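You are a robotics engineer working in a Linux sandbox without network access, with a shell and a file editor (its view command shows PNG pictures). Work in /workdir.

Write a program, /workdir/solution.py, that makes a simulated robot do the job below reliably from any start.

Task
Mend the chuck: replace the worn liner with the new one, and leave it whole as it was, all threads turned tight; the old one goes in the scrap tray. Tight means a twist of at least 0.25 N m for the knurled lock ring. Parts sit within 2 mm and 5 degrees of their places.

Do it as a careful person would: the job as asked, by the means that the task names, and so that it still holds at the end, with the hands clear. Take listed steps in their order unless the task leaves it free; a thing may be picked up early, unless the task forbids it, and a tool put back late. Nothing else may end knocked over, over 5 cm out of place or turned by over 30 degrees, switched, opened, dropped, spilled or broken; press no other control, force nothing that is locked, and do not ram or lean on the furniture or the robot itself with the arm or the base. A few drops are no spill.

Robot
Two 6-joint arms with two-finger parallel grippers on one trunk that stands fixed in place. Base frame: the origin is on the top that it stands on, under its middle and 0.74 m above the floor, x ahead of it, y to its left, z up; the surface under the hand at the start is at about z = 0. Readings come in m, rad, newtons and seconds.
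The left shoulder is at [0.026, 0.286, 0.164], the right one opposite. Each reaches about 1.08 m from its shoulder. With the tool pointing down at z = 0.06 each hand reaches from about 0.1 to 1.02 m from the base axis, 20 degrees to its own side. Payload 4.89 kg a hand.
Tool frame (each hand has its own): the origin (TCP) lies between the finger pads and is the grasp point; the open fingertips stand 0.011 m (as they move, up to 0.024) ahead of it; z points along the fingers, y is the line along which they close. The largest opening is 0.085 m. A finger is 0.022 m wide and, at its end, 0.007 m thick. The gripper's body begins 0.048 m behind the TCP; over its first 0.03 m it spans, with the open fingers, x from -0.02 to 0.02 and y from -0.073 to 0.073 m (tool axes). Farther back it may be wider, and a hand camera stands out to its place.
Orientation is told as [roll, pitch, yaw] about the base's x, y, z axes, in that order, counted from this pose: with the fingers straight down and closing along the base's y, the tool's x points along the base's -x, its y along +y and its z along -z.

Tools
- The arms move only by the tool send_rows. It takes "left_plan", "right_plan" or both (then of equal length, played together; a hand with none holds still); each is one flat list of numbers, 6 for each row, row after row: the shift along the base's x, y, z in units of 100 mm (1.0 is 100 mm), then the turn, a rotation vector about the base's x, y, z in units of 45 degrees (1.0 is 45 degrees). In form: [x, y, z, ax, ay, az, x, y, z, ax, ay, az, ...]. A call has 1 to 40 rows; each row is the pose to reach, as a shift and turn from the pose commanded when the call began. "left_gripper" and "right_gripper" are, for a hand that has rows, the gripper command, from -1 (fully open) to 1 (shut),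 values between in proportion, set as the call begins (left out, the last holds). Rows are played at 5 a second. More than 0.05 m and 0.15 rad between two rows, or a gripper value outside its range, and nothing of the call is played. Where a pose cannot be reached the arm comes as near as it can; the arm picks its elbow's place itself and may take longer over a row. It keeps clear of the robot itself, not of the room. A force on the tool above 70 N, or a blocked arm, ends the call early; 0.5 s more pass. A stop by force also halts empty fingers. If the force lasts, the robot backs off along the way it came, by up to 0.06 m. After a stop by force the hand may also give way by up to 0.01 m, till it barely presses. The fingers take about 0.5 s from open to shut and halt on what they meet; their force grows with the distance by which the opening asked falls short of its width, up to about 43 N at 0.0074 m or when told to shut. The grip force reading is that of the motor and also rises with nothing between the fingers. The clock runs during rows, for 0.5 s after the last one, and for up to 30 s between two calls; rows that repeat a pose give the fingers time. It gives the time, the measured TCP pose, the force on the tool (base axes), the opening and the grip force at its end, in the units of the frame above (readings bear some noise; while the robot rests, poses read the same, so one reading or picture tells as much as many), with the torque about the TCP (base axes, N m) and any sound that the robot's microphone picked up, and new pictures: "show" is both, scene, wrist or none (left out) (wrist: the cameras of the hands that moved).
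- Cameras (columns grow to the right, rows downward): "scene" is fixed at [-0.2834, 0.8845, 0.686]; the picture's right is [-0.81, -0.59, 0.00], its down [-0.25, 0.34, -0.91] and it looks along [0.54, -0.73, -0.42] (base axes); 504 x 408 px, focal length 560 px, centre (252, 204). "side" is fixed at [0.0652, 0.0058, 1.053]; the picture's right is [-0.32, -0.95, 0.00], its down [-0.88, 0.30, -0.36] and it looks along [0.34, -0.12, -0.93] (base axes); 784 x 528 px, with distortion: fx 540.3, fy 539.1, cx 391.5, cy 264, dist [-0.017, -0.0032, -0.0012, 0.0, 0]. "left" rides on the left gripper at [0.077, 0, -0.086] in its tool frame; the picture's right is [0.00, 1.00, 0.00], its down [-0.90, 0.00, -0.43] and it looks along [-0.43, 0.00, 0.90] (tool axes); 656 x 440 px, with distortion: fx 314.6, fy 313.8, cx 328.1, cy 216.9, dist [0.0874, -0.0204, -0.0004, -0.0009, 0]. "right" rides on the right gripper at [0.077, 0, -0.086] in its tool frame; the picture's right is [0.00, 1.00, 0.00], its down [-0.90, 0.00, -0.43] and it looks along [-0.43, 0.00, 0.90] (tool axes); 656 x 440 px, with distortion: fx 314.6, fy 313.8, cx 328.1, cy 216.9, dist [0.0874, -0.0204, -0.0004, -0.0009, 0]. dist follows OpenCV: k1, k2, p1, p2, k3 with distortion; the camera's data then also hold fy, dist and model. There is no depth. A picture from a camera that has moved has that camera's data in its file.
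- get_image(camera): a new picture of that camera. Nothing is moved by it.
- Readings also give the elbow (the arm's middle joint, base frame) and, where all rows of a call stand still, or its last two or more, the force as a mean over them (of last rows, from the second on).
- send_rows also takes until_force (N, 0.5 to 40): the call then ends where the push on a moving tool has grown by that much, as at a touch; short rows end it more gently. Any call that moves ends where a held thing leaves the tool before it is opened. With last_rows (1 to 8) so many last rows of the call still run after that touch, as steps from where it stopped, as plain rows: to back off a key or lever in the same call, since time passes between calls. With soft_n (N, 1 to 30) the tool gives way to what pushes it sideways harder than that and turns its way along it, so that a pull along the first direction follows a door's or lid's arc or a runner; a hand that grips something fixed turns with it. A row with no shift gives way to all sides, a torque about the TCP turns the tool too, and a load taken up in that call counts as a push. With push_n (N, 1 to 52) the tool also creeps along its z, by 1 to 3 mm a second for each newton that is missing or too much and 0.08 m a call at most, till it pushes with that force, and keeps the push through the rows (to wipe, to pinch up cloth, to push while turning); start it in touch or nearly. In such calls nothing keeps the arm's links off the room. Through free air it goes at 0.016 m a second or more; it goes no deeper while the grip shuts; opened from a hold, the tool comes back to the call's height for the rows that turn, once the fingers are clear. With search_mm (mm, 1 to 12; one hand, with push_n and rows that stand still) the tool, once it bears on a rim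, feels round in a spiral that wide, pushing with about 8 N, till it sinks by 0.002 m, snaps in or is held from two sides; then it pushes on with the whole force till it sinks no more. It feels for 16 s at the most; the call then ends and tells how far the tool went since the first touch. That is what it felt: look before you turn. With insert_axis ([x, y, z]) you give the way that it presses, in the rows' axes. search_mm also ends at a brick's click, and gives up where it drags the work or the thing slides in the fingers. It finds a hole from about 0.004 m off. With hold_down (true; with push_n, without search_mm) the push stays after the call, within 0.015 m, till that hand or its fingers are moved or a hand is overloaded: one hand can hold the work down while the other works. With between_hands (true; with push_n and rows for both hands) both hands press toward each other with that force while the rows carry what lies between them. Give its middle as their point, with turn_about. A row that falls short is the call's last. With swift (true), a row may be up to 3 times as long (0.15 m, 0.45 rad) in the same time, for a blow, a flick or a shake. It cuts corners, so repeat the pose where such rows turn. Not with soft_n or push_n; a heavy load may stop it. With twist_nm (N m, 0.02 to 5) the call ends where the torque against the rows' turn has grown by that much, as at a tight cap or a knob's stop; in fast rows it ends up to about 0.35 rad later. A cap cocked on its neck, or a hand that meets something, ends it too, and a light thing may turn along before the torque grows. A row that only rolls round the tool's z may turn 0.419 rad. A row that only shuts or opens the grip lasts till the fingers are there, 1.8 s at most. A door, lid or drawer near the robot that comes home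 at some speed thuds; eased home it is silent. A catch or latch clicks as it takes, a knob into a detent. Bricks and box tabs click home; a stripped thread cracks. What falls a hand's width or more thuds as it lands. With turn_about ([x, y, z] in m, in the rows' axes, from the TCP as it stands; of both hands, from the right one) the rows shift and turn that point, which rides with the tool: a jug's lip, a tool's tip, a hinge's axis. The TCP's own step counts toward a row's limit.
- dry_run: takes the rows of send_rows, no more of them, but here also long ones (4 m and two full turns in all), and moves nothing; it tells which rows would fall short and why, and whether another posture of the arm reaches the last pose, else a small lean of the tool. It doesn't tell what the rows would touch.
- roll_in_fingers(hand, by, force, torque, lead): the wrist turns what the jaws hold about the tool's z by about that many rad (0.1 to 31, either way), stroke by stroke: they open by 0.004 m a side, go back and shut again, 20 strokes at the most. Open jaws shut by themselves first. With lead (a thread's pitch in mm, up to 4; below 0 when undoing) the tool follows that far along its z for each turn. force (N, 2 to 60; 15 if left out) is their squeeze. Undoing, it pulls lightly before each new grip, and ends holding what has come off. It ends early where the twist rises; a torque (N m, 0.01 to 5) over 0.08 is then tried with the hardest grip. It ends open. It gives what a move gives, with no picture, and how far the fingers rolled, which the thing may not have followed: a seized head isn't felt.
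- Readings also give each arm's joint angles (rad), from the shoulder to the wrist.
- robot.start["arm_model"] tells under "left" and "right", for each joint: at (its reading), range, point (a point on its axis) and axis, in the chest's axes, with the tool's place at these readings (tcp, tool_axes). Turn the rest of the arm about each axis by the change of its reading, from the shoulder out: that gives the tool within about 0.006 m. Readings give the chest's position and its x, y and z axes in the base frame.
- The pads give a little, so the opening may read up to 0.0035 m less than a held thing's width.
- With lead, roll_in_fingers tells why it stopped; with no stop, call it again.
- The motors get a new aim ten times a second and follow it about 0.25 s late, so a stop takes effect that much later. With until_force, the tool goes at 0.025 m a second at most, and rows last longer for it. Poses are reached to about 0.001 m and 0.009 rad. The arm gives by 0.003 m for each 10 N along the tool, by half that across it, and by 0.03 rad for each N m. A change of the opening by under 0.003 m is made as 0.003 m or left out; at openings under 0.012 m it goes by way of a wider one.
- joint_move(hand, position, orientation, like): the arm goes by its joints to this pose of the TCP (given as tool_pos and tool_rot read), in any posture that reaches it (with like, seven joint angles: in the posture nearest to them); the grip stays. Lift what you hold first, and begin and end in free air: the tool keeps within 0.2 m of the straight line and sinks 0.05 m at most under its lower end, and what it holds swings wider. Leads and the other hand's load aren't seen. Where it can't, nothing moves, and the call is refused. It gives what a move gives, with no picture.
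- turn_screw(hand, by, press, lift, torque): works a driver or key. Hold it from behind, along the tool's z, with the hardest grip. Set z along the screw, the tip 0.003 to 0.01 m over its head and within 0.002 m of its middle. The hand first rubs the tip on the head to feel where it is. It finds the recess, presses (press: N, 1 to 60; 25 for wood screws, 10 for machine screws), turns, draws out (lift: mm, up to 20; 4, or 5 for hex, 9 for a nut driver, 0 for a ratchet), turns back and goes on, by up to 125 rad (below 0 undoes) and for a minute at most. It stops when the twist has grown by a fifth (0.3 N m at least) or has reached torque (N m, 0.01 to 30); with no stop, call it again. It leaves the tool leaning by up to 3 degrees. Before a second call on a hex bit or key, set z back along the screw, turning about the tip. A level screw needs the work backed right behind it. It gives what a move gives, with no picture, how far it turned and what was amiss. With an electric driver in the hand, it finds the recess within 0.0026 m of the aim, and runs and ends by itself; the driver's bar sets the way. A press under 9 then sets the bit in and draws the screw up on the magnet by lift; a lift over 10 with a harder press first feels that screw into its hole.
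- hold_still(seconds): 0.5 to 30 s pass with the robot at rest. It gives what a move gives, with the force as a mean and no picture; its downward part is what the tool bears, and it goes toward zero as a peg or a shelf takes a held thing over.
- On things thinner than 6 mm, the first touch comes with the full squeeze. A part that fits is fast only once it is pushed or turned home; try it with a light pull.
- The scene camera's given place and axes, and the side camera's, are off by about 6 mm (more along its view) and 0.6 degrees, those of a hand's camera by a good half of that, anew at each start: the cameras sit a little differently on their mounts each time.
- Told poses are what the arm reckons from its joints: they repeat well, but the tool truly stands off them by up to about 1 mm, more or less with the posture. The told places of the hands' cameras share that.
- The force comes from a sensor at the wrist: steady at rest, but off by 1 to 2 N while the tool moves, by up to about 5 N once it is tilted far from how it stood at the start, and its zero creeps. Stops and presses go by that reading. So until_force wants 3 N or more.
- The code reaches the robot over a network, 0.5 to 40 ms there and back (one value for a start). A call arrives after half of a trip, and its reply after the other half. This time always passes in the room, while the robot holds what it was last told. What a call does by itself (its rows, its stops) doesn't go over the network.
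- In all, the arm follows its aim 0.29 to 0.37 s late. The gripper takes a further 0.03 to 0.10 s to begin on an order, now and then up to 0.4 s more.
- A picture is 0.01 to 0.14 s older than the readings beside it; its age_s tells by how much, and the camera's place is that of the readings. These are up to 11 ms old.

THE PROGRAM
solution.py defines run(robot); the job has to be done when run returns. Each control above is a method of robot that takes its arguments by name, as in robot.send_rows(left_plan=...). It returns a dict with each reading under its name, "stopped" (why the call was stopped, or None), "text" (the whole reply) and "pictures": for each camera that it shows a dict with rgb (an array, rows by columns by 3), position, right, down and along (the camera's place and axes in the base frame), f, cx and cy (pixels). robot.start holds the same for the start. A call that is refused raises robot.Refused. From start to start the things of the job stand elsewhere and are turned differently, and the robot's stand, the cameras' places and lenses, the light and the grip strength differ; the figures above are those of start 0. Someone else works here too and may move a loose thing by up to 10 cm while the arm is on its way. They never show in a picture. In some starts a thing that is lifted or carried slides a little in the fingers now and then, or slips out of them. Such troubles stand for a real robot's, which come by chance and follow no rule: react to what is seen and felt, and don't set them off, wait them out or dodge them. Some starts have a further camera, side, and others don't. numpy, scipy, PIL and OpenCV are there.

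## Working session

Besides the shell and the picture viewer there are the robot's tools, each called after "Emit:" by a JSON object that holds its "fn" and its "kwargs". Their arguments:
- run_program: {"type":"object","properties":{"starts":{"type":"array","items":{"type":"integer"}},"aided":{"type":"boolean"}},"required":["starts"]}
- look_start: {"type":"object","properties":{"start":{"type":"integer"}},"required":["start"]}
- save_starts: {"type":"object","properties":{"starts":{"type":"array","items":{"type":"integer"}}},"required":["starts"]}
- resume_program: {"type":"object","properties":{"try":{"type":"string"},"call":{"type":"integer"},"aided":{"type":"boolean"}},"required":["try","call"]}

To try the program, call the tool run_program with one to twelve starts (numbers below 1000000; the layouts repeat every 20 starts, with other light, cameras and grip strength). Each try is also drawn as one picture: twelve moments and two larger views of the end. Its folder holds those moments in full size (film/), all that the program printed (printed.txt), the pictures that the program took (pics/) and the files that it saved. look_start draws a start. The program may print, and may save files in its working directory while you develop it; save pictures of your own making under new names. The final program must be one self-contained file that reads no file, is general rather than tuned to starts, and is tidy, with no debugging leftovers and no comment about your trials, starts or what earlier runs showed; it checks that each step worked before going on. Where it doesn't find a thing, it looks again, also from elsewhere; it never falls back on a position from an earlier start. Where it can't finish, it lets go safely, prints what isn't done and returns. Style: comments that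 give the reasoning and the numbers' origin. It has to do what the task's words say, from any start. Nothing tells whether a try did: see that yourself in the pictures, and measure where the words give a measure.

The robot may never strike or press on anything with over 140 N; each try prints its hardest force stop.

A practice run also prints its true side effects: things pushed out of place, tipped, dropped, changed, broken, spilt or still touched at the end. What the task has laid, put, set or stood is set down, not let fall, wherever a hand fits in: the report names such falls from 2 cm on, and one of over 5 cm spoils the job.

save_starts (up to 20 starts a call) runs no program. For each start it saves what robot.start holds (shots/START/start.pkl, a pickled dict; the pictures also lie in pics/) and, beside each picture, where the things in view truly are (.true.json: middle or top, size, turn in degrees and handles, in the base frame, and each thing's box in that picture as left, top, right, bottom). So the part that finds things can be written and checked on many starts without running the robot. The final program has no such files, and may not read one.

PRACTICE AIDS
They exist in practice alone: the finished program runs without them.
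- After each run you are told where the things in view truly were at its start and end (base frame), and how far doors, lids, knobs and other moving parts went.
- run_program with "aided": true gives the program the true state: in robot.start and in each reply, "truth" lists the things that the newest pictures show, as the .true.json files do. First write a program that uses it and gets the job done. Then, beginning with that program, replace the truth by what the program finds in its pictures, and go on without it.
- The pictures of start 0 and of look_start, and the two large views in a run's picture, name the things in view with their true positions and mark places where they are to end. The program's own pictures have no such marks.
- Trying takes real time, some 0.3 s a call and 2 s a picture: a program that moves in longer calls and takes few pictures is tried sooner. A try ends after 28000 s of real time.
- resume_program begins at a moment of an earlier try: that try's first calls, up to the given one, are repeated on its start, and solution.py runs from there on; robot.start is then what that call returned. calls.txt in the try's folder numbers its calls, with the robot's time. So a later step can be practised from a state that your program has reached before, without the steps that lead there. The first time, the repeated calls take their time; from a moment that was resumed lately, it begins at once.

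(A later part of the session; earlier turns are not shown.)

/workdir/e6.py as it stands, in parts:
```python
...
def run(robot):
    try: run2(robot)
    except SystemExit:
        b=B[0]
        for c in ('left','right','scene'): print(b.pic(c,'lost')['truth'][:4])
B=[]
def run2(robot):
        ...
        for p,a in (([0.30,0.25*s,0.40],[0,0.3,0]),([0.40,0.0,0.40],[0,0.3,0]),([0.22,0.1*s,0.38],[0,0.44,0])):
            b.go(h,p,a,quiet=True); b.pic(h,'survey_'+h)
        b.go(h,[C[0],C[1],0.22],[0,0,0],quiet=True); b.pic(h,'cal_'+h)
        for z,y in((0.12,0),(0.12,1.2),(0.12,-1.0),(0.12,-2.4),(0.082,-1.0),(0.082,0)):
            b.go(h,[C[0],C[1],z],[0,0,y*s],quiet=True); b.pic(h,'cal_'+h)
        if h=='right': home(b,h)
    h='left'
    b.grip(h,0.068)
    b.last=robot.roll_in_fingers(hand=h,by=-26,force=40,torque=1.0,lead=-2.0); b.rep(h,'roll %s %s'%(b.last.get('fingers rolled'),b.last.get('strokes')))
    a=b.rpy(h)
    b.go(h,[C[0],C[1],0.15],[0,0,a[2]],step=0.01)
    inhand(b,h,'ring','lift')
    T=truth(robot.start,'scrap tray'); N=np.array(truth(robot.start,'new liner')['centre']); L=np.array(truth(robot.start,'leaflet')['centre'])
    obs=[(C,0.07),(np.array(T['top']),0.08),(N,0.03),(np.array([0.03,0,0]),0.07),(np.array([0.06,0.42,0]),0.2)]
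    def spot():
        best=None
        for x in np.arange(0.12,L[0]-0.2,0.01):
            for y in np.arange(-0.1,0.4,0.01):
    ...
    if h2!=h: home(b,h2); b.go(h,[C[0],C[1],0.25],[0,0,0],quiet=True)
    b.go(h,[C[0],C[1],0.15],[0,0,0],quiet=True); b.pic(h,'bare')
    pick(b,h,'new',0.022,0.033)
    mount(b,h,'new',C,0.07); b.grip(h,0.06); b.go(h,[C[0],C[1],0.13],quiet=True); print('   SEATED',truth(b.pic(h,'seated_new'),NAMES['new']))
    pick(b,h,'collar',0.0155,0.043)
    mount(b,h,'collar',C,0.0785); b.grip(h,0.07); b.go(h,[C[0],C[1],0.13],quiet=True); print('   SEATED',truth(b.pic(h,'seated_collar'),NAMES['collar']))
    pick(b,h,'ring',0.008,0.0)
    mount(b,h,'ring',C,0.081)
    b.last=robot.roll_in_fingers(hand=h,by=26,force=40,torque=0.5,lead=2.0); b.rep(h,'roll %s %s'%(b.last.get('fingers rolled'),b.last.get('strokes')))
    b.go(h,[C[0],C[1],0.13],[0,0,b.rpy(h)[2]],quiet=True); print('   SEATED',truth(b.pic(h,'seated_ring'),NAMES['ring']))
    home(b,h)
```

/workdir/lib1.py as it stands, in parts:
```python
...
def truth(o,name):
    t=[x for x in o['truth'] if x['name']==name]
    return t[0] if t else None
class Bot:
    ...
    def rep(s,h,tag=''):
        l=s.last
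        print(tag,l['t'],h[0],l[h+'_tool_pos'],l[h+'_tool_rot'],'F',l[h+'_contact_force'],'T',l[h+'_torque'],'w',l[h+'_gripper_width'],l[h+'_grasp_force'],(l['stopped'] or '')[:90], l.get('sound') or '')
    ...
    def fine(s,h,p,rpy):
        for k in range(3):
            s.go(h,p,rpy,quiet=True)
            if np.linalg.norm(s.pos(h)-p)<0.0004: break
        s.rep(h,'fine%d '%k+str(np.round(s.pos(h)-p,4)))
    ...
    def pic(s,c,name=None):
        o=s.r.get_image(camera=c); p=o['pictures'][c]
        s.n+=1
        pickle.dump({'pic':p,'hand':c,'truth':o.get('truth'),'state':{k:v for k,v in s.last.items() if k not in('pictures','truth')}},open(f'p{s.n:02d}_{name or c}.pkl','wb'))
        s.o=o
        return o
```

```bash
cd /workdir; python3 - <<'E'
s=open('e6.py').read()
s=s.replace("""    b.last=robot.roll_in_fingers(hand=h,by=-26,force=40,torque=1.0,lead=-2.0); b.rep(h,'roll %s %s'%(b.last.get('fingers rolled'),b.last.get('strokes')))
""","""    for k in range(4):
        b.last=robot.roll_in_fingers(hand=h,by=-26,force=40,torque=1.0,lead=-2.0); b.rep(h,'roll %s %s'%(b.last.get('fingers rolled'),b.last.get('strokes')))
        if b.last['stopped']: break
""")
s=s.replace("""    b.last=robot.roll_in_fingers(hand=h,by=26,force=40,torque=0.5,lead=2.0); b.rep(h,'roll %s %s'%(b.last.get('fingers rolled'),b.last.get('strokes')))
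""","""    for k in range(4):
        b.last=robot.roll_in_fingers(hand=h,by=26,force=40,torque=0.5,lead=2.0); b.rep(h,'roll %s %s'%(b.last.get('fingers rolled'),b.last.get('strokes')))
        if b.last['stopped']: break
""")
s=s.replace("for c in ('left','right','scene'): print(b.pic(c,'lost')['truth'][:4])","for c in ('left','right','scene'): o=b.pic(c,'lost')\n        print(o['truth'][:4])")
open('e6.py','w').write(s)
s=open('lib1.py').read()
s=s.replace("R0=","import builtins\ndef print(*a):\n    with open('log.txt','a') as f: builtins.print(*a,file=f)\nR0=",1)
open('lib1.py','w').write(s)
E
cat lib1.py e6.py > solution.py
```

```text
(no output)
```

Emit:
{"fn": "run_program", "kwargs": {"starts": [2,7,9,11,19], "aided": true}}

```text
start 2: the program ran to its end; ended at 381 s after 187 calls; force stops 0; side effects: none; picture: runs/008_start2/film.png
truly, at the start (base frame, m): new liner middle [0.242, 0.117, 0.012], turned -34.0 degrees; brass collar middle [0.31, -0.05, 0.079], turned -90.0 degrees; knurled lock ring middle [0.31, -0.05, 0.075], turned -90.0 degrees; worn liner middle [0.31, -0.05, 0.07], turned -90.0 degrees; scrap tray top [0.294, -0.226, 0.004], turned -61.0 degrees; lotion bottle middle [0.62, -0.52, 0.072], turned -110.0 degrees; leaflet middle [0.593, -0.104, 0.133], turned -105.0 degrees; lotion bottle middle [0.66, -0.595, 0.072], turned -96.0 degrees; lotion bottle middle [0.59, -0.65, 0.072], turned -82.0 degrees; scrap tray middle [0.294, -0.226, 0.018], turned -61.0 degrees
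truly, at the end (base frame, m): new liner middle [0.31, -0.05, 0.07], turned -35.0 degrees; brass collar middle [0.31, -0.05, 0.078], turned -96.0 degrees; knurled lock ring middle [0.31, -0.05, 0.075], turned -168.0 degrees; worn liner middle [0.294, -0.227, 0.016], turned -61.0 degrees; scrap tray top [0.294, -0.225, 0.004], turned -61.0 degrees; lotion bottle middle [0.62, -0.52, 0.072], turned -110.0 degrees; lotion bottle middle [0.59, -0.65, 0.072], turned -82.0 degrees; lotion bottle middle [0.66, -0.595, 0.072], turned -96.0 degrees

start 7: the program ran to its end; ended at 368 s after 178 calls; force stops 0; side effects: none; picture: runs/008_start7/film.png
truly, at the start (base frame, m): new liner middle [0.061, 0.149, 0.012], turned -114.0 degrees; brass collar middle [0.26, 0.1, 0.079], turned -90.0 degrees; knurled lock ring middle [0.26, 0.1, 0.075], turned -90.0 degrees; worn liner middle [0.26, 0.1, 0.07], turned -90.0 degrees; scrap tray top [0.165, -0.064, 0.004], turned -67.0 degrees; leaflet middle [0.57, 0.065, 0.133], turned -90.0 degrees; lotion bottle middle [0.57, -0.37, 0.072], turned -110.0 degrees
truly, at the end (base frame, m): new liner middle [0.26, 0.1, 0.07], turned -115.0 degrees; brass collar middle [0.26, 0.1, 0.078], turned -91.0 degrees; knurled lock ring middle [0.26, 0.1, 0.075], turned -148.0 degrees; worn liner middle [0.165, -0.064, 0.016], turned -67.0 degrees; scrap tray top [0.165, -0.065, 0.004], turned -67.0 degrees; lotion bottle middle [0.54, -0.5, 0.072], turned -82.0 degrees; lotion bottle middle [0.57, -0.37, 0.072], turned -110.0 degrees; lotion bottle middle [0.61, -0.445, 0.072], turned -96.0 degrees

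start 9: the program ran to its end; ended at 391 s after 189 calls; force stops 0; side effects: none; picture: runs/008_start9/film.png
truly, at the start (base frame, m): new liner middle [0.251, 0.179, 0.012], turned -165.0 degrees; brass collar middle [0.36, 0.1, 0.079], turned -90.0 degrees; knurled lock ring middle [0.36, 0.1, 0.075], turned -90.0 degrees; worn liner middle [0.36, 0.1, 0.07], turned -90.0 degrees; scrap tray top [0.423, -0.126, 0.004], turned -81.0 degrees; scrap tray middle [0.423, -0.126, 0.018], turned -81.0 degrees; leaflet middle [0.558, 0.17, 0.133], turned -89.0 degrees; lotion bottle middle [0.67, -0.37, 0.072], turned -110.0 degrees
truly, at the end (base frame, m): new liner middle [0.36, 0.1, 0.07], turned -167.0 degrees; brass collar middle [0.36, 0.1, 0.078], turned -87.0 degrees; knurled lock ring middle [0.36, 0.1, 0.075], turned -146.0 degrees; worn liner middle [0.423, -0.126, 0.016], turned -81.0 degrees; scrap tray top [0.423, -0.126, 0.004], turned -81.0 degrees; lotion bottle middle [0.64, -0.5, 0.072], turned -82.0 degrees; lotion bottle middle [0.67, -0.37, 0.072], turned -110.0 degrees; lotion bottle middle [0.71, -0.445, 0.072], turned -96.0 degrees

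start 11: the program ran to its end; ended at 237 s after 122 calls; force stops 0; side effects: none; picture: runs/008_start11/film.png
truly, at the start (base frame, m): new liner middle [0.177, 0.261, 0.012], turned -139.0 degrees; brass collar middle [0.21, 0.1, 0.079], turned -90.0 degrees; knurled lock ring middle [0.21, 0.1, 0.075], turned -90.0 degrees; worn liner middle [0.21, 0.1, 0.07], turned -90.0 degrees; scrap tray top [0.131, -0.096, 0.004], turned -101.0 degrees; leaflet middle [0.4, -0.012, 0.133], turned -94.0 degrees; scrap tray middle [0.131, -0.096, 0.018], turned -101.0 degrees
truly, at the end (base frame, m): new liner middle [0.177, 0.261, 0.012], turned -139.0 degrees; brass collar middle [0.14, 0.02, 0.008], turned -90.0 degrees; knurled lock ring middle [0.122, 0.18, 0.015], turned -91.0 degrees; worn liner middle [0.132, -0.097, 0.016], turned -101.0 degrees; scrap tray top [0.131, -0.096, 0.004], turned -101.0 degrees; leaflet middle [0.4, -0.012, 0.133], turned -94.0 degrees; scrap tray middle [0.131, -0.096, 0.018], turned -101.0 degrees; lotion bottle middle [0.49, -0.5, 0.072], turned -82.0 degrees; lotion bottle middle [0.56, -0.445, 0.072], turned -96.0 degrees; lotion bottle middle [0.52, -0.37, 0.072], turned -110.0 degrees

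start 19: the program ran to its end; ended at 395 s after 186 calls; force stops 0; side effects: none; picture: runs/008_start19/film.png
truly, at the start (base frame, m): new liner middle [0.011, 0.151, 0.012], turned -178.0 degrees; brass collar middle [0.21, 0.0, 0.079], turned -90.0 degrees; knurled lock ring middle [0.21, 0.0, 0.075], turned -90.0 degrees; worn liner middle [0.21, 0.0, 0.07], turned -90.0 degrees; scrap tray top [0.177, -0.216, 0.004], turned -101.0 degrees; leaflet middle [0.405, -0.026, 0.133], turned -84.0 degrees; lotion bottle middle [0.52, -0.47, 0.072], turned -110.0 degrees; lotion bottle middle [0.56, -0.545, 0.072], turned -96.0 degrees; lotion bottle middle [0.49, -0.6, 0.072], turned -82.0 degrees
truly, at the end (base frame, m): new liner middle [0.21, 0.0, 0.07], turned -180.0 degrees; brass collar middle [0.21, 0.0, 0.078], turned -92.0 degrees; knurled lock ring middle [0.21, 0.0, 0.075], turned -153.0 degrees; worn liner middle [0.177, -0.216, 0.016], turned -101.0 degrees; scrap tray top [0.177, -0.216, 0.004], turned -101.0 degrees; lotion bottle middle [0.52, -0.47, 0.072], turned -110.0 degrees; lotion bottle middle [0.49, -0.6, 0.072], turned -82.0 degrees; lotion bottle middle [0.56, -0.545, 0.072], turned -96.0 degrees
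```

```bash
cd /workdir; for d in runs/008*; do echo $d; grep -E "INHAND|MOVED|roll|SEATED|NOT|TRAY|left the" $d/log.txt | sed -e "s/'size.*'tilt'/tilt/g; s/{'name': //g" | cut -c1-170; done
```

```text
runs/008_start11
roll -14.486 6 139.3 l [0.21, 0.1004, 0.0862] [-0.004, -0.005, 1.918] F [0.0, 0.0, 0.2] T [-0.02, 0.02, -0.02] w 0.072 0.1  
roll -6.283 3 172.1 l [0.2105, 0.0999, 0.0934] [0.009, -0.002, 1.916] F [-0.9, -0.1, 0.0] T [0.0, -0.12, -0.02] w 0.0579 24.4 it has come off its thread and is still held
   INHAND ring lift [ 0.     -0.0001 -0.0063] tilt 1 at [0.21, 0.1, 0.144]
   INHAND ring over [ 0.      0.0002 -0.0063] tilt 1 at [0.12, 0.18, 0.143]
   INHAND collar lift [-0.0005 -0.0002 -0.0148] tilt 0 at [0.209, 0.1, 0.11]
   INHAND collar over [ 0.0002 -0.0003 -0.0154] tilt 0 at [0.14, 0.019, 0.134]
   INHAND worn lift [ 0.0007  0.0001 -0.0264] tilt 0 at [0.211, 0.1, 0.099]
   TRAY 'scrap tray', 'top': [0.131, -0.096, 0.004], 'size': [0.104, 0.084], 'yaw': -101.0} 'scrap tray', 'top': [0.131, -0.096, 0.004], 'size': [0.104, 0.084], 'yaw': -1
   INHAND worn over [-0.0002 -0.0003 -0.0268] tilt 0 at [0.131, -0.096, 0.123]
   INHAND new lift [-0.0003  0.0003 -0.1309] tilt 0 at [0.177, 0.261, 0.012]
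   INHAND new over [-0.0337  0.1609 -0.1376] tilt 0 at [0.177, 0.261, 0.012]
runs/008_start19
roll -14.312 6 135.7 l [0.2095, 0.0009, 0.0863] [-0.005, -0.01, 1.742] F [0.0, -0.1, -0.2] T [0.01, -0.02, 0.01] w 0.072 0.1  
roll -6.283 3 168.5 l [0.2101, 0.0001, 0.0938] [0.003, -0.014, 1.745] F [-0.1, -0.3, -0.6] T [0.04, -0.01, 0.01] w 0.0579 28.6 it has come off its thread and is still hel
   INHAND ring lift [ 0.0004 -0.0002 -0.007 ] tilt 1 at [0.21, 0.0, 0.143]
   INHAND ring over [ 0.0009  0.0003 -0.0069] tilt 1 at [0.171, 0.14, 0.143]
   INHAND collar lift [ 0.0001 -0.0003 -0.016 ] tilt 0 at [0.21, 0.0, 0.108]
   INHAND collar over [-0.0001 -0.0007 -0.0161] tilt 0 at [0.12, -0.091, 0.134]
   INHAND worn lift [-0.0005 -0.0001 -0.0261] tilt 0 at [0.21, 0.0, 0.099]
   TRAY 'scrap tray', 'top': [0.177, -0.216, 0.004], 'size': [0.104, 0.084], 'yaw': -101.0} 'scrap tray', 'top': [0.177, -0.216, 0.004], 'size': [0.104, 0.084], 'yaw': -1
   INHAND worn over [ 0.0002  0.0005 -0.0264] tilt 0 at [0.178, -0.216, 0.124]
   INHAND new lift [ 0.001   0.0003 -0.023 ] tilt 0 at [0.012, 0.152, 0.041]
   INHAND new over [ 0.0013  0.     -0.0229] tilt 0 at [0.211, 0.0, 0.127]
   INHAND new near [ 0.0012 -0.0002 -0.0231] tilt 0 at [0.211, 0.0, 0.1]
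   INHAND new in [-0.0006 -0.0008 -0.0222] tilt 14 at [0.209, -0.001, 0.079]
   SEATED 'new liner', 'centre': [0.21, 0.0, 0.07], tilt: 0, 'foot_top_z': [0.058, 0.082]}
   INHAND collar lift [ 0.0007  0.     -0.0151] tilt 0 at [0.121, -0.09, 0.039]
   INHAND collar over [-0.0003  0.0002 -0.015 ] tilt 0 at [0.209, 0.0, 0.135]
   INHAND collar near [ 0.0005 -0.0007 -0.0149] tilt 0 at [0.21, 0.0, 0.109]
   INHAND collar in [ 0.0001 -0.0007 -0.0143] tilt 0 at [0.21, 0.0, 0.079]
   SEATED 'brass collar', 'centre': [0.21, 0.0, 0.079], tilt: 0, 'foot_top_z': [0.071, 0.087]}
   MOVED at near ring [0.171 0.14  0.015] [0.103 0.168 0.015]
   INHAND ring lift [-0.0004 -0.0003 -0.0076] tilt 1 at [0.097, 0.17, 0.045]
   INHAND ring over [-0.001   0.0001 -0.0078] tilt 0 at [0.209, 0.0, 0.142]
   INHAND ring near [-0.0009 -0.0007 -0.0078] tilt 1 at [0.209, 0.0, 0.111]
   INHAND ring in [-0.0008 -0.0001 -0.0079] tilt 0 at [0.21, 0.0, 0.081]
roll 19.199 7 364.8 l [0.2099, 0.0001, 0.0848] [0.0, 0.003, 2.801] F [-0.1, -0.4, 0.2] T [0.04, -0.06, -0.01] w 0.0717 0.0  
roll 0.873 2 388.9 l [0.2096, 0.0001, 0.0852] [0.002, 0.0, -0.309] F [-0.1, -0.1, -0.1] T [0.0, -0.05, -0.01] w 0.071 0.1 the twist at the wrist rose to the torque asked 
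   SEATED 'knurled lock ring', 'centre': [0.21, 0.0, 0.075], tilt: 0, 'foot_top_z': [0.06, 0.09]}
runs/008_start2
roll -14.312 6 130.5 l [0.3103, -0.0503, 0.0868] [0.002, -0.008, 1.74] F [-0.6, 0.0, 0.2] T [0.0, -0.06, 0.02] w 0.072 0.0  
roll -6.283 3 162.5 l [0.31, -0.0499, 0.0942] [0.0, -0.004, 1.744] F [0.1, -0.1, -0.7] T [0.02, 0.04, 0.03] w 0.0579 23.0 it has come off its thread and is still held 
   INHAND ring lift [ 0.0001 -0.0001 -0.008 ] tilt 1 at [0.31, -0.05, 0.142]
   INHAND ring over [-0.0002 -0.0002 -0.0078] tilt 1 at [0.17, -0.09, 0.142]
   INHAND collar lift [ 0.0003 -0.0001 -0.0162] tilt 0 at [0.31, -0.05, 0.108]
   INHAND collar over [ 0.0006 -0.0001 -0.0159] tilt 0 at [0.35, 0.09, 0.134]
   INHAND worn lift [ 0.     -0.0003 -0.0257] tilt 1 at [0.31, -0.05, 0.099]
   TRAY 'scrap tray', 'top': [0.294, -0.226, 0.004], 'size': [0.104, 0.084], 'yaw': -61.0} 'scrap tray', 'top': [0.294, -0.226, 0.004], 'size': [0.104, 0.084], 'yaw': -61
   INHAND worn over [-0.0001 -0.0003 -0.0261] tilt 0 at [0.294, -0.226, 0.124]
   INHAND new lift [ 0.     -0.0004 -0.0231] tilt 0 at [0.242, 0.117, 0.041]
   INHAND new over [ 0.0001  0.0002 -0.0229] tilt 0 at [0.31, -0.05, 0.127]
   INHAND new near [ 0.0004  0.0003 -0.0229] tilt 0 at [0.31, -0.05, 0.1]
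   INHAND new in [-0.0001  0.0002 -0.0223] tilt 1 at [0.31, -0.049, 0.071]
   SEATED 'new liner', 'centre': [0.31, -0.05, 0.07], tilt: 0, 'foot_top_z': [0.058, 0.082]}
   INHAND collar lift [ 0.0005  0.     -0.0156] tilt 0 at [0.351, 0.09, 0.038]
   INHAND collar over [ 0.      0.0005 -0.0167] tilt 0 at [0.31, -0.05, 0.133]
   INHAND collar near [ 0.0003 -0.0001 -0.0165] tilt 0 at [0.31, -0.05, 0.108]
   INHAND collar in [ 0.0004 -0.0005 -0.0158] tilt 0 at [0.31, -0.05, 0.079]
   SEATED 'brass collar', 'centre': [0.31, -0.05, 0.079], tilt: 0, 'foot_top_z': [0.071, 0.087]}
   MOVED at near ring [ 0.17  -0.09   0.015] [ 0.205 -0.026  0.015]
   INHAND ring lift [-0.0001  0.0005 -0.0078] tilt 1 at [0.205, -0.026, 0.045]
   INHAND ring over [ 0.      0.0003 -0.0076] tilt 0 at [0.31, -0.049, 0.142]
   INHAND ring near [ 0.0002  0.0001 -0.0077] tilt 0 at [0.31, -0.05, 0.111]
   INHAND ring in [-0.0001  0.0001 -0.0086] tilt 0 at [0.31, -0.05, 0.081]
roll 19.199 7 350.2 l [0.3106, -0.0503, 0.0842] [0.0, 0.008, 2.798] F [-1.1, -0.1, 0.3] T [-0.02, -0.12, 0.02] w 0.0717 0.1  
roll 1.047 2 374.9 l [0.3101, -0.0503, 0.0846] [0.0, 0.002, -1.633] F [-0.7, -0.4, 0.4] T [0.03, -0.06, 0.03] w 0.0717 0.2 the twist at the wrist rose to the torque asked
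   SEATED 'knurled lock ring', 'centre': [0.31, -0.05, 0.075], tilt: 0, 'foot_top_z': [0.06, 0.09]}
runs/008_start7
roll -14.486 6 133.7 l [0.26, 0.1002, 0.0872] [0.003, -0.002, 1.916] F [0.0, -0.2, 0.4] T [0.03, 0.01, -0.01] w 0.072 0.0  
roll -6.283 3 165.1 l [0.2595, 0.1002, 0.0944] [-0.003, 0.005, 1.916] F [-0.5, -0.1, -0.2] T [0.01, -0.07, 0.0] w 0.058 28.7 it has come off its thread and is still held 
   INHAND ring lift [-0.0001 -0.0002 -0.0079] tilt 1 at [0.26, 0.1, 0.142]
   INHAND ring over [-0.0003 -0.0005 -0.0081] tilt 0 at [0.3, 0.239, 0.142]
   INHAND collar lift [ 0.0009 -0.0004 -0.0153] tilt 0 at [0.261, 0.1, 0.109]
   INHAND collar over [ 0.0007 -0.0005 -0.0157] tilt 0 at [0.331, -0.031, 0.134]
   INHAND worn lift [ 0.0003  0.     -0.0272] tilt 1 at [0.26, 0.1, 0.098]
   TRAY 'scrap tray', 'top': [0.165, -0.064, 0.004], 'size': [0.104, 0.084], 'yaw': -67.0} 'scrap tray', 'top': [0.165, -0.064, 0.004], 'size': [0.104, 0.084], 'yaw': -67
   INHAND worn over [-0.001   0.0005 -0.0274] tilt 1 at [0.164, -0.064, 0.123]
   INHAND new lift [-0.001   0.0003 -0.0234] tilt 1 at [0.06, 0.149, 0.04]
   INHAND new over [-0.0004 -0.0005 -0.0229] tilt 0 at [0.26, 0.099, 0.127]
   INHAND new near [-0.0005 -0.0001 -0.0234] tilt 1 at [0.26, 0.099, 0.099]
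   INHAND new in [-0.0008 -0.0001 -0.0229] tilt 0 at [0.259, 0.1, 0.07]
   SEATED 'new liner', 'centre': [0.259, 0.1, 0.07], tilt: 0, 'foot_top_z': [0.058, 0.082]}
   INHAND collar lift [ 0.      0.     -0.0154] tilt 0 at [0.33, -0.03, 0.038]
   INHAND collar over [ 0.0007 -0.0001 -0.0159] tilt 0 at [0.261, 0.1, 0.133]
   INHAND collar near [ 0.0004  0.0002 -0.0159] tilt 0 at [0.26, 0.1, 0.108]
   INHAND collar in [ 0.0008 -0.0004 -0.015 ] tilt 0 at [0.261, 0.1, 0.079]
   SEATED 'brass collar', 'centre': [0.261, 0.1, 0.079], tilt: 0, 'foot_top_z': [0.071, 0.087]}
   INHAND ring lift [ 0.0005 -0.0005 -0.0093] tilt 1 at [0.3, 0.24, 0.043]
   INHAND ring over [ 0.0002 -0.0003 -0.009 ] tilt 0 at [0.26, 0.1, 0.141]
   INHAND ring near [-0.0003 -0.0005 -0.0088] tilt 0 at [0.26, 0.1, 0.111]
   INHAND ring in [ 0.0001  0.     -0.0091] tilt 0 at [0.26, 0.1, 0.081]
roll 19.024 7 338.6 l [0.2603, 0.1, 0.0865] [0.003, -0.014, 2.944] F [-0.3, -1.0, 1.4] T [0.14, -0.05, 0.01] w 0.072 0.1  
roll 0.506 2 361.7 l [0.2603, 0.1, 0.0868] [0.0, 0.012, 0.028] F [-0.4, 0.0, 0.5] T [0.0, -0.05, 0.0] w 0.072 0.2 the twist at the wrist rose to the torque asked for 
   SEATED 'knurled lock ring', 'centre': [0.26, 0.1, 0.075], tilt: 0, 'foot_top_z': [0.06, 0.09]}
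runs/008_start9
roll -14.661 6 135.0 l [0.3596, 0.1001, 0.0864] [0.004, -0.019, 2.093] F [0.3, 1.2, -0.3] T [-0.16, 0.05, -0.01] w 0.0715 0.0  
roll -6.283 3 167.2 l [0.3597, 0.0999, 0.094] [0.005, -0.016, 2.089] F [-1.4, 0.1, -1.2] T [-0.02, -0.19, 0.0] w 0.0581 43.8 it has come off its thread and is still held 
   INHAND ring lift [ 0.0002 -0.0003 -0.0067] tilt 1 at [0.36, 0.1, 0.143]
   INHAND ring over [ 0.0003 -0.0003 -0.0069] tilt 1 at [0.221, 0.059, 0.144]
   INHAND collar lift [-0.0007  0.     -0.0153] tilt 1 at [0.359, 0.1, 0.109]
   INHAND collar over [-0.0013 -0.0009 -0.0159] tilt 0 at [0.289, -0.031, 0.134]
   INHAND worn lift [ 0.0002  0.0003 -0.0259] tilt 0 at [0.36, 0.1, 0.1]
   TRAY 'scrap tray', 'top': [0.423, -0.126, 0.004], 'size': [0.104, 0.084], 'yaw': -81.0} 'scrap tray', 'top': [0.423, -0.126, 0.004], 'size': [0.104, 0.084], 'yaw': -81
   INHAND worn over [ 0.0001 -0.0006 -0.0264] tilt 0 at [0.423, -0.127, 0.123]
   INHAND new lift [ 0.0002 -0.0001 -0.0223] tilt 0 at [0.251, 0.179, 0.042]
   INHAND new over [ 0.0001 -0.0004 -0.0219] tilt 0 at [0.36, 0.099, 0.128]
   INHAND new near [ 0.0002 -0.0003 -0.0221] tilt 0 at [0.36, 0.099, 0.099]
   INHAND new in [ 0.001  -0.0002 -0.0219] tilt 0 at [0.361, 0.1, 0.071]
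   SEATED 'new liner', 'centre': [0.361, 0.1, 0.07], tilt: 0, 'foot_top_z': [0.058, 0.082]}
   INHAND collar lift [ 0.0002 -0.0003 -0.0159] tilt 0 at [0.289, -0.031, 0.037]
   INHAND collar over [ 0.0011 -0.0006 -0.0157] tilt 0 at [0.361, 0.099, 0.134]
   INHAND collar near [ 0.0012 -0.0002 -0.0162] tilt 0 at [0.361, 0.1, 0.108]
   INHAND collar in [ 0.0008  0.     -0.0155] tilt 0 at [0.361, 0.1, 0.079]
   SEATED 'brass collar', 'centre': [0.361, 0.1, 0.079], tilt: 0, 'foot_top_z': [0.071, 0.087]}
   MOVED at near ring [0.221 0.06  0.015] [ 0.22  -0.006  0.015]
   INHAND ring lift [ 0.0011 -0.0002 -0.0074] tilt 0 at [0.22, -0.036, 0.046]
   INHAND ring over [ 0.0006 -0.0001 -0.008 ] tilt 0 at [0.361, 0.1, 0.142]
   INHAND ring near [ 0.0004  0.     -0.0077] tilt 0 at [0.361, 0.099, 0.112]
   INHAND ring in [ 0.0004 -0.0005 -0.0083] tilt 0 at [0.36, 0.1, 0.081]
roll 18.85 7 361.3 l [0.3602, 0.1003, 0.0848] [-0.002, 0.012, -3.138] F [-1.5, 0.4, -0.7] T [-0.06, -0.21, -0.02] w 0.0708 0.0  
roll 0.89 2 385.5 l [0.3591, 0.1005, 0.0854] [0.0, -0.003, -0.196] F [-1.5, -0.3, -1.4] T [0.03, -0.21, 0.0] w 0.0701 0.1 the twist at the wrist rose to the torque asked 
   SEATED 'knurled lock ring', 'centre': [0.36, 0.1, 0.075], tilt: 0, 'foot_top_z': [0.06, 0.09]}
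```

```bash
cd /workdir; sed -i 's/    for k in range(3):\n        t=truth/XX/' e6.py; python3 - <<'E'
s=open('e6.py').read()
s=s.replace("""    for k in range(3):
        t=truth(b.pic(h,'far_'+n)""","""    for k in range(5):
        t=truth(b.pic(h,'far_'+n)""")
open('e6.py','w').write(s)
E
cat lib1.py e6.py > solution.py
cat > ev.py <<'E'
import sys,re,numpy as np
for d in sys.argv[1:]:
    print(d); last={}
    for l in open(d+'/log.txt'):
        m=re.search(r'INHAND (\w+) (\w+) \[(.*?)\] tilt (\d+)',l)
        if m:
            v=np.array([float(x) for x in m[3].split()]); n=m[1]
            nom={'ring':-.008,'collar':-.0155,'worn':-.026,'new':-.0225}[n]
            if np.linalg.norm(v-[0,0,nom])>0.0028 or int(m[4])>2: print(l.rstrip()[:150])
        elif re.search('MOVED|NOT|left the|force on the tool (rose|above)|blocked',l): print(l.rstrip()[:200])
        elif l.startswith('[{'): print(l.rstrip()[:700])
E
```

```text
(no output)
```

Emit:
{"fn": "run_program", "kwargs": {"starts": [0,3,6,8,10,13,14,15,16,17,18,32], "aided": true}}

```text
start 0: the program ran to its end; ended at 395 s after 179 calls; force stops 0; side effects: none; picture: runs/009_start0/film.png
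truly, at the start (base frame, m): new liner middle [0.352, 0.097, 0.012], turned -57.0 degrees; brass collar middle [0.36, -0.05, 0.079], turned -90.0 degrees; knurled lock ring middle [0.36, -0.05, 0.075], turned -90.0 degrees; worn liner middle [0.36, -0.05, 0.07], turned -90.0 degrees; scrap tray top [0.263, -0.264, 0.004], turned -73.0 degrees; leaflet middle [0.586, 0.064, 0.133], turned -90.0 degrees; lotion bottle middle [0.67, -0.52, 0.072], turned -110.0 degrees; lotion bottle middle [0.71, -0.595, 0.072], turned -96.0 degrees; lotion bottle middle [0.64, -0.65, 0.072], turned -82.0 degrees
truly, at the end (base frame, m): new liner middle [0.36, -0.05, 0.07], turned -57.0 degrees; brass collar middle [0.361, -0.05, 0.078], turned -91.0 degrees; knurled lock ring middle [0.36, -0.05, 0.075], turned -171.0 degrees; worn liner middle [0.263, -0.264, 0.016], turned -62.0 degrees; scrap tray top [0.263, -0.264, 0.004], turned -73.0 degrees; lotion bottle middle [0.67, -0.52, 0.072], turned -110.0 degrees; lotion bottle middle [0.64, -0.65, 0.072], turned -82.0 degrees; scrap tray middle [0.263, -0.264, 0.018], turned -73.0 degrees

start 3: the program ran to its end; ended at 273 s after 168 calls; force stops 0; side effects: none; picture: runs/009_start3/film.png
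truly, at the start (base frame, m): new liner middle [0.461, 0.1, 0.012], turned -45.0 degrees; brass collar middle [0.36, 0.1, 0.079], turned -90.0 degrees; knurled lock ring middle [0.36, 0.1, 0.075], turned -90.0 degrees; worn liner middle [0.36, 0.1, 0.07], turned -90.0 degrees; scrap tray top [0.342, -0.07, 0.004], turned -115.0 degrees; leaflet middle [0.635, 0.134, 0.133], turned -88.0 degrees; scrap tray middle [0.342, -0.07, 0.018], turned -115.0 degrees; lotion bottle middle [0.67, -0.37, 0.072], turned -110.0 degrees; lotion bottle middle [0.71, -0.445, 0.072], turned -96.0 degrees
truly, at the end (base frame, m): new liner middle [0.36, 0.1, 0.07], turned -45.0 degrees; brass collar middle [0.36, 0.1, 0.079], turned -96.0 degrees; knurled lock ring middle [0.312, 0.219, 0.015], turned -110.0 degrees; worn liner middle [0.342, -0.069, 0.016], turned -115.0 degrees; scrap tray top [0.342, -0.07, 0.004], turned -115.0 degrees; scrap tray middle [0.342, -0.07, 0.018], turned -115.0 degrees; leaflet middle [0.635, 0.134, 0.133], turned -88.0 degrees; lotion bottle middle [0.64, -0.5, 0.072], turned -82.0 degrees; lotion bottle middle [0.67, -0.37, 0.072], turned -110.0 degrees; lotion bottle middle [0.71, -0.445, 0.072], turned -96.0 degrees

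start 6: the program ran to its end; ended at 364 s after 175 calls; force stops 0; side effects: none; picture: runs/009_start6/film.png
truly, at the start (base frame, m): new liner middle [0.399, 0.313, 0.012], turned -147.0 degrees; brass collar middle [0.36, 0.1, 0.079], turned -90.0 degrees; knurled lock ring middle [0.36, 0.1, 0.075], turned -90.0 degrees; worn liner middle [0.36, 0.1, 0.07], turned -90.0 degrees; scrap tray top [0.235, 0.092, 0.004], turned -83.0 degrees; leaflet middle [0.576, 0.032, 0.133], turned -87.0 degrees; scrap tray middle [0.235, 0.092, 0.018], turned -83.0 degrees
truly, at the end (base frame, m): new liner middle [0.36, 0.1, 0.07], turned -148.0 degrees; brass collar middle [0.36, 0.1, 0.078], turned -92.0 degrees; knurled lock ring middle [0.36, 0.1, 0.075], turned 166.0 degrees; worn liner middle [0.235, 0.091, 0.016], turned -83.0 degrees; scrap tray top [0.235, 0.092, 0.004], turned -83.0 degrees; lotion bottle middle [0.64, -0.5, 0.072], turned -82.0 degrees; lotion bottle middle [0.67, -0.37, 0.072], turned -110.0 degrees; lotion bottle middle [0.71, -0.445, 0.072], turned -96.0 degrees

start 8: the program ran to its end; ended at 379 s after 181 calls; force stops 0; side effects: none; picture: runs/009_start8/film.png
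truly, at the start (base frame, m): new liner middle [0.228, 0.148, 0.012], turned 76.0 degrees; brass collar middle [0.31, 0.05, 0.079], turned -90.0 degrees; knurled lock ring middle [0.31, 0.05, 0.075], turned -90.0 degrees; worn liner middle [0.31, 0.05, 0.07], turned -90.0 degrees; scrap tray top [0.368, -0.158, 0.004], turned -111.0 degrees; leaflet middle [0.604, -0.043, 0.133], turned -91.0 degrees; scrap tray middle [0.368, -0.158, 0.018], turned -111.0 degrees; lotion bottle middle [0.62, -0.42, 0.072], turned -110.0 degrees
truly, at the end (base frame, m): new liner middle [0.31, 0.05, 0.07], turned 76.0 degrees; brass collar middle [0.31, 0.049, 0.078], turned -86.0 degrees; knurled lock ring middle [0.31, 0.05, 0.075], turned -159.0 degrees; worn liner middle [0.367, -0.158, 0.016], turned -111.0 degrees; scrap tray top [0.368, -0.158, 0.004], turned -111.0 degrees; lotion bottle middle [0.59, -0.55, 0.072], turned -82.0 degrees; lotion bottle middle [0.62, -0.42, 0.072], turned -110.0 degrees; lotion bottle middle [0.66, -0.495, 0.072], turned -96.0 degrees

start 10: the program ran to its end; ended at 367 s after 175 calls; force stops 0; side effects: none; picture: runs/009_start10/film.png
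truly, at the start (base frame, m): new liner middle [0.168, -0.015, 0.012], turned -168.0 degrees; brass collar middle [0.31, 0.1, 0.079], turned -90.0 degrees; knurled lock ring middle [0.31, 0.1, 0.075], turned -90.0 degrees; worn liner middle [0.31, 0.1, 0.07], turned -90.0 degrees; scrap tray top [0.273, -0.07, 0.004], turned -74.0 degrees; leaflet middle [0.537, 0.029, 0.133], turned -77.0 degrees; lotion bottle middle [0.62, -0.37, 0.072], turned -110.0 degrees; scrap tray middle [0.273, -0.07, 0.018], turned -74.0 degrees; lotion bottle middle [0.66, -0.445, 0.072], turned -96.0 degrees; lotion bottle middle [0.59, -0.5, 0.072], turned -82.0 degrees
truly, at the end (base frame, m): new liner middle [0.31, 0.1, 0.07], turned -169.0 degrees; brass collar middle [0.31, 0.099, 0.079], turned -95.0 degrees; knurled lock ring middle [0.31, 0.1, 0.075], turned -142.0 degrees; worn liner middle [0.273, -0.071, 0.016], turned -73.0 degrees; scrap tray top [0.273, -0.07, 0.004], turned -74.0 degrees; lotion bottle middle [0.59, -0.5, 0.072], turned -82.0 degrees; lotion bottle middle [0.62, -0.37, 0.072], turned -110.0 degrees; lotion bottle middle [0.66, -0.445, 0.072], turned -96.0 degrees

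start 13: the program ran to its end; ended at 378 s after 172 calls; force stops 0; side effects: none; picture: runs/009_start13/film.png
truly, at the start (base frame, m): new liner middle [0.048, 0.179, 0.012], turned -163.0 degrees; brass collar middle [0.31, 0.1, 0.079], turned -90.0 degrees; knurled lock ring middle [0.31, 0.1, 0.075], turned -90.0 degrees; worn liner middle [0.31, 0.1, 0.07], turned -90.0 degrees; scrap tray top [0.181, -0.054, 0.004], turned -76.0 degrees; leaflet middle [0.624, 0.043, 0.133], turned -97.0 degrees; scrap tray middle [0.181, -0.054, 0.018], turned -76.0 degrees
truly, at the end (base frame, m): new liner middle [0.31, 0.1, 0.07], turned -165.0 degrees; brass collar middle [0.31, 0.1, 0.078], turned -91.0 degrees; knurled lock ring middle [0.31, 0.1, 0.075], turned 23.0 degrees; worn liner middle [0.182, -0.055, 0.016], turned -76.0 degrees; scrap tray top [0.181, -0.054, 0.004], turned -76.0 degrees; lotion bottle middle [0.59, -0.5, 0.072], turned -82.0 degrees; lotion bottle middle [0.62, -0.37, 0.072], turned -110.0 degrees; lotion bottle middle [0.66, -0.445, 0.072], turned -96.0 degrees

start 14: the program ran to its end; ended at 386 s after 175 calls; force stops 0; side effects: none; picture: runs/009_start14/film.png
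truly, at the start (base frame, m): new liner middle [0.203, 0.2, 0.012], turned -35.0 degrees; brass collar middle [0.36, 0.1, 0.079], turned -90.0 degrees; knurled lock ring middle [0.36, 0.1, 0.075], turned -90.0 degrees; worn liner middle [0.36, 0.1, 0.07], turned -90.0 degrees; scrap tray top [0.295, -0.091, 0.004], turned -102.0 degrees; leaflet middle [0.57, 0.023, 0.133], turned -86.0 degrees; lotion bottle middle [0.67, -0.37, 0.072], turned -110.0 degrees; scrap tray middle [0.295, -0.091, 0.018], turned -102.0 degrees
truly, at the end (base frame, m): new liner middle [0.36, 0.1, 0.07], turned -35.0 degrees; brass collar middle [0.36, 0.1, 0.078], turned -91.0 degrees; knurled lock ring middle [0.36, 0.1, 0.075], turned -15.0 degrees; worn liner middle [0.295, -0.091, 0.016], turned -108.0 degrees; scrap tray top [0.295, -0.091, 0.004], turned -102.0 degrees; lotion bottle middle [0.64, -0.5, 0.072], turned -82.0 degrees; lotion bottle middle [0.67, -0.37, 0.072], turned -110.0 degrees; lotion bottle middle [0.71, -0.445, 0.072], turned -96.0 degrees

start 15: the program ran to its end; ended at 241 s after 122 calls; force stops 0; side effects: none; picture: runs/009_start15/film.png
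truly, at the start (base frame, m): new liner middle [0.23, 0.191, 0.012], turned -163.0 degrees; brass collar middle [0.36, 0.05, 0.079], turned -90.0 degrees; knurled lock ring middle [0.36, 0.05, 0.075], turned -90.0 degrees; worn liner middle [0.36, 0.05, 0.07], turned -90.0 degrees; scrap tray top [0.271, -0.094, 0.004], turned -114.0 degrees; leaflet middle [0.598, 0.119, 0.133], turned -95.0 degrees; scrap tray middle [0.271, -0.094, 0.018], turned -114.0 degrees; lotion bottle middle [0.67, -0.42, 0.072], turned -110.0 degrees
truly, at the end (base frame, m): new liner middle [0.23, 0.19, 0.012], turned -167.0 degrees; brass collar middle [0.209, 0.049, 0.008], turned -90.0 degrees; knurled lock ring middle [0.361, 0.199, 0.015], turned -91.0 degrees; worn liner middle [0.269, -0.095, 0.016], turned -114.0 degrees; scrap tray top [0.271, -0.094, 0.004], turned -114.0 degrees; scrap tray middle [0.271, -0.094, 0.018], turned -114.0 degrees; leaflet middle [0.598, 0.119, 0.133], turned -95.0 degrees; lotion bottle middle [0.64, -0.55, 0.072], turned -82.0 degrees; lotion bottle middle [0.67, -0.42, 0.072], turned -110.0 degrees; lotion bottle middle [0.71, -0.495, 0.072], turned -96.0 degrees

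start 16: the program ran to its end; ended at 193 s after 78 calls; force stops 0; side effects: none; picture: runs/009_start16/film.png
truly, at the start (base frame, m): new liner middle [0.491, 0.022, 0.012], turned 40.0 degrees; brass collar middle [0.36, 0.1, 0.079], turned -90.0 degrees; knurled lock ring middle [0.36, 0.1, 0.075], turned -90.0 degrees; worn liner middle [0.36, 0.1, 0.07], turned -90.0 degrees; scrap tray top [0.441, -0.145, 0.004], turned -57.0 degrees; scrap tray middle [0.441, -0.145, 0.018], turned -57.0 degrees; leaflet middle [0.68, 0.015, 0.133], turned -103.0 degrees; lotion bottle middle [0.67, -0.37, 0.072], turned -110.0 degrees; lotion bottle middle [0.71, -0.445, 0.072], turned -96.0 degrees
truly, at the end (base frame, m): new liner middle [0.491, 0.022, 0.012], turned 40.0 degrees; brass collar middle [0.36, 0.101, 0.079], turned -90.0 degrees; knurled lock ring middle [0.32, 0.24, 0.015], turned -90.0 degrees; worn liner middle [0.36, 0.101, 0.07], turned -90.0 degrees; scrap tray top [0.441, -0.145, 0.004], turned -57.0 degrees; scrap tray middle [0.441, -0.145, 0.018], turned -57.0 degrees; lotion bottle middle [0.64, -0.5, 0.072], turned -82.0 degrees; lotion bottle middle [0.67, -0.37, 0.072], turned -110.0 degrees; lotion bottle middle [0.71, -0.445, 0.072], turned -96.0 degrees

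start 17: the program ran to its end; ended at 385 s after 182 calls; force stops 0; side effects: none; picture: runs/009_start17/film.png
truly, at the start (base frame, m): new liner middle [0.209, 0.187, 0.012], turned 82.0 degrees; brass collar middle [0.26, 0.05, 0.079], turned -90.0 degrees; knurled lock ring middle [0.26, 0.05, 0.075], turned -90.0 degrees; worn liner middle [0.26, 0.05, 0.07], turned -90.0 degrees; scrap tray top [0.236, -0.209, 0.004], turned -74.0 degrees; leaflet middle [0.493, 0.068, 0.133], turned -87.0 degrees; lotion bottle middle [0.57, -0.42, 0.072], turned -110.0 degrees; lotion bottle middle [0.61, -0.495, 0.072], turned -96.0 degrees; scrap tray middle [0.236, -0.209, 0.018], turned -74.0 degrees; lotion bottle middle [0.54, -0.55, 0.072], turned -82.0 degrees
truly, at the end (base frame, m): new liner middle [0.26, 0.05, 0.07], turned 80.0 degrees; brass collar middle [0.26, 0.05, 0.078], turned -91.0 degrees; knurled lock ring middle [0.26, 0.05, 0.075], turned -164.0 degrees; worn liner middle [0.234, -0.209, 0.016], turned -68.0 degrees; scrap tray top [0.236, -0.209, 0.004], turned -74.0 degrees; lotion bottle middle [0.54, -0.55, 0.072], turned -82.0 degrees; lotion bottle middle [0.57, -0.42, 0.072], turned -110.0 degrees; lotion bottle middle [0.61, -0.495, 0.072], turned -96.0 degrees

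start 18: the program ran to its end; ended at 390 s after 183 calls; force stops 0; side effects: none; picture: runs/009_start18/film.png
truly, at the start (base frame, m): new liner middle [0.345, -0.093, 0.012], turned 160.0 degrees; brass collar middle [0.31, 0.05, 0.079], turned -90.0 degrees; knurled lock ring middle [0.31, 0.05, 0.075], turned -90.0 degrees; worn liner middle [0.31, 0.05, 0.07], turned -90.0 degrees; scrap tray top [0.194, -0.13, 0.004], turned -98.0 degrees; leaflet middle [0.587, 0.054, 0.133], turned -80.0 degrees; lotion bottle middle [0.62, -0.42, 0.072], turned -110.0 degrees; lotion bottle middle [0.66, -0.495, 0.072], turned -96.0 degrees
truly, at the end (base frame, m): new liner middle [0.31, 0.05, 0.07], turned 160.0 degrees; brass collar middle [0.31, 0.05, 0.078], turned -91.0 degrees; knurled lock ring middle [0.31, 0.05, 0.075], turned -147.0 degrees; worn liner middle [0.194, -0.13, 0.016], turned -98.0 degrees; scrap tray top [0.194, -0.13, 0.004], turned -98.0 degrees; lotion bottle middle [0.59, -0.55, 0.072], turned -82.0 degrees; lotion bottle middle [0.62, -0.42, 0.072], turned -110.0 degrees; lotion bottle middle [0.66, -0.495, 0.072], turned -96.0 degrees

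start 32: the program ran to its end; ended at 392 s after 182 calls; force stops 0; side effects: none; picture: runs/009_start32/film.png
truly, at the start (base frame, m): new liner middle [0.369, 0.276, 0.012], turned -147.0 degrees; brass collar middle [0.36, 0.1, 0.079], turned -90.0 degrees; knurled lock ring middle [0.36, 0.1, 0.075], turned -90.0 degrees; worn liner middle [0.36, 0.1, 0.07], turned -90.0 degrees; scrap tray top [0.309, -0.119, 0.004], turned -94.0 degrees; leaflet middle [0.599, 0.105, 0.133], turned -97.0 degrees; lotion bottle middle [0.67, -0.37, 0.072], turned -110.0 degrees; scrap tray middle [0.309, -0.119, 0.018], turned -94.0 degrees; lotion bottle middle [0.71, -0.445, 0.072], turned -96.0 degrees
truly, at the end (base frame, m): new liner middle [0.36, 0.1, 0.07], turned -147.0 degrees; brass collar middle [0.36, 0.1, 0.078], turned -92.0 degrees; knurled lock ring middle [0.36, 0.1, 0.075], turned 25.0 degrees; worn liner middle [0.308, -0.118, 0.016], turned -94.0 degrees; scrap tray top [0.309, -0.119, 0.004], turned -94.0 degrees; lotion bottle middle [0.64, -0.5, 0.072], turned -82.0 degrees; lotion bottle middle [0.67, -0.37, 0.072], turned -110.0 degrees; lotion bottle middle [0.71, -0.445, 0.072], turned -96.0 degrees
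```

```bash
cd /workdir; python3 ev.py runs/009*
```

```text
runs/009_start0
runs/009_start10
   INHAND ring lift [-0.0003 -0.0001 -0.0109] tilt 0 at [0.31, 0.1, 0.139]
   INHAND ring over [ 0.0003  0.0002 -0.0111] tilt 1 at [0.27, 0.24, 0.139]
runs/009_start13
grip 226.7 l [0.0482, 0.1789, 0.037] [0.005, 0.002, 0.004] F [-0.5, -0.6, -0.6] T [0.09, -0.08, 0.0] w 0.0363 12.8 stopped in row 3 (left hand): the held thing left the tool; the commanded pose is now
   INHAND new over [ 0.0008  0.0001 -0.0258] tilt 0 at [0.311, 0.1, 0.124]
runs/009_start14
runs/009_start15
go[0.23  0.191 0.064] 237.1 l [0.2291, 0.191, 0.0638] [0.0, 0.0, 0.002] F [0.2, 0.1, -1.5] T [0.02, 0.01, -0.03] w 0.0324 0.0 stopped in row 4 (left hand): the held thing left the tool; the commanded 
   INHAND new lift [ 0.0009 -0.001  -0.0518] tilt 0 at [0.23, 0.19, 0.012]
   INHAND new over [-0.1302  0.1403 -0.1378] tilt 0 at [0.23, 0.19, 0.012]
[{'name': 'new liner', 'centre': [0.23, 0.19, 0.012], 'size': [0.04, 0.04, 0.024], 'yaw': -167.0, 'tilt': 0, 'foot_top_z': [0.0, 0.024]}, {'name': 'brass collar', 'centre': [0.209, 0.049, 0.008], 'size': [0.049, 0.049, 0.016], 'yaw': -90.0, 'tilt': 0, 'foot_top_z': [0.0, 0.016]}, {'name': 'knurled lock ring', 'centre': [0.361, 0.199, 0.015], 'size': [0.058, 0.058, 0.03], 'yaw': -91.0, 'tilt': 0, 'foot_top_z': [0.0, 0.03]}, {'name': 'worn liner', 'centre': [0.269, -0.095, 0.016], 'size': [0.04, 0.04, 0.024], 'yaw': -114.0, 'tilt': 0, 'foot_top_z': [0.004, 0.028]}]
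runs/009_start16
go[0.36   0.1    0.1245] 190.4 l [0.3598, 0.0995, 0.1242] [0.0, -0.005, -0.005] F [-0.1, 0.0, -0.3] T [-0.01, 0.0, -0.02] w 0.0424 0.1 stopped in row 4 (left hand): the held thing left the tool; the c
   INHAND collar lift [ 0.0002  0.0015 -0.0452] tilt 0 at [0.36, 0.101, 0.079]
   INHAND collar over [ 0.1397 -0.0392 -0.0704] tilt 0 at [0.36, 0.101, 0.079]
[{'name': 'new liner', 'centre': [0.491, 0.022, 0.012], 'size': [0.04, 0.04, 0.024], 'yaw': 40.0, 'tilt': 0, 'foot_top_z': [0.0, 0.024]}, {'name': 'brass collar', 'centre': [0.36, 0.101, 0.079], 'size': [0.049, 0.049, 0.016], 'yaw': -90.0, 'tilt': 0, 'foot_top_z': [0.071, 0.087]}, {'name': 'knurled lock ring', 'centre': [0.32, 0.24, 0.015], 'size': [0.058, 0.058, 0.03], 'yaw': -90.0, 'tilt': 0, 'foot_top_z': [0.0, 0.03]}, {'name': 'worn liner', 'centre': [0.36, 0.101, 0.07], 'size': [0.04, 0.04, 0.024], 'yaw': -90.0, 'tilt': 0, 'foot_top_z': [0.058, 0.082]}]
runs/009_start17
   INHAND ring over [-0.0005  0.0001 -0.0175] tilt 1 at [0.259, 0.05, 0.133]
   INHAND ring near [ 0.      0.0006 -0.018 ] tilt 1 at [0.26, 0.05, 0.111]
   INHAND ring in [-0.0004  0.0005 -0.0182] tilt 0 at [0.26, 0.05, 0.081]
runs/009_start18
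runs/009_start3
go[0.321 0.24  0.15 ] 271.2 l [0.3207, 0.2399, 0.1498] [-0.005, -0.005, 0.002] F [-0.2, -0.3, 0.0] T [0.04, -0.02, -0.01] w 0.0 21.6 stopped in row 4 (left hand): the held thing left the tool; the com
   INHAND ring over [-0.0472  0.1195 -0.1345] tilt 0 at [0.312, 0.219, 0.015]
[{'name': 'new liner', 'centre': [0.36, 0.1, 0.07], 'size': [0.04, 0.04, 0.024], 'yaw': -45.0, 'tilt': 0, 'foot_top_z': [0.058, 0.082]}, {'name': 'brass collar', 'centre': [0.36, 0.1, 0.079], 'size': [0.049, 0.049, 0.016], 'yaw': -96.0, 'tilt': 0, 'foot_top_z': [0.071, 0.087]}, {'name': 'knurled lock ring', 'centre': [0.312, 0.219, 0.015], 'size': [0.058, 0.058, 0.03], 'yaw': -110.0, 'tilt': 0, 'foot_top_z': [0.0, 0.03]}, {'name': 'worn liner', 'centre': [0.342, -0.069, 0.016], 'size': [0.04, 0.04, 0.024], 'yaw': -115.0, 'tilt': 0, 'foot_top_z': [0.004, 0.028]}]
runs/009_start32
runs/009_start6
runs/009_start8
grip 210.9 r [0.3106, 0.05, 0.0962] [-0.004, 0.004, 0.004] F [-0.1, -0.2, -0.3] T [0.03, -0.01, 0.0] w 0.0348 8.1 stopped in row 3 (right hand): the held thing left the tool; the commanded pose is now
   INHAND ring lift [ 0.     -0.0001 -0.0274] tilt 0 at [0.35, 0.19, 0.025]
   INHAND ring over [-0.0001 -0.0001 -0.0272] tilt 1 at [0.31, 0.05, 0.123]
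   INHAND ring near [ 0.0001 -0.0002 -0.0271] tilt 1 at [0.31, 0.05, 0.111]
   INHAND ring in [ 0.0002 -0.0003 -0.0274] tilt 0 at [0.31, 0.05, 0.081]
```

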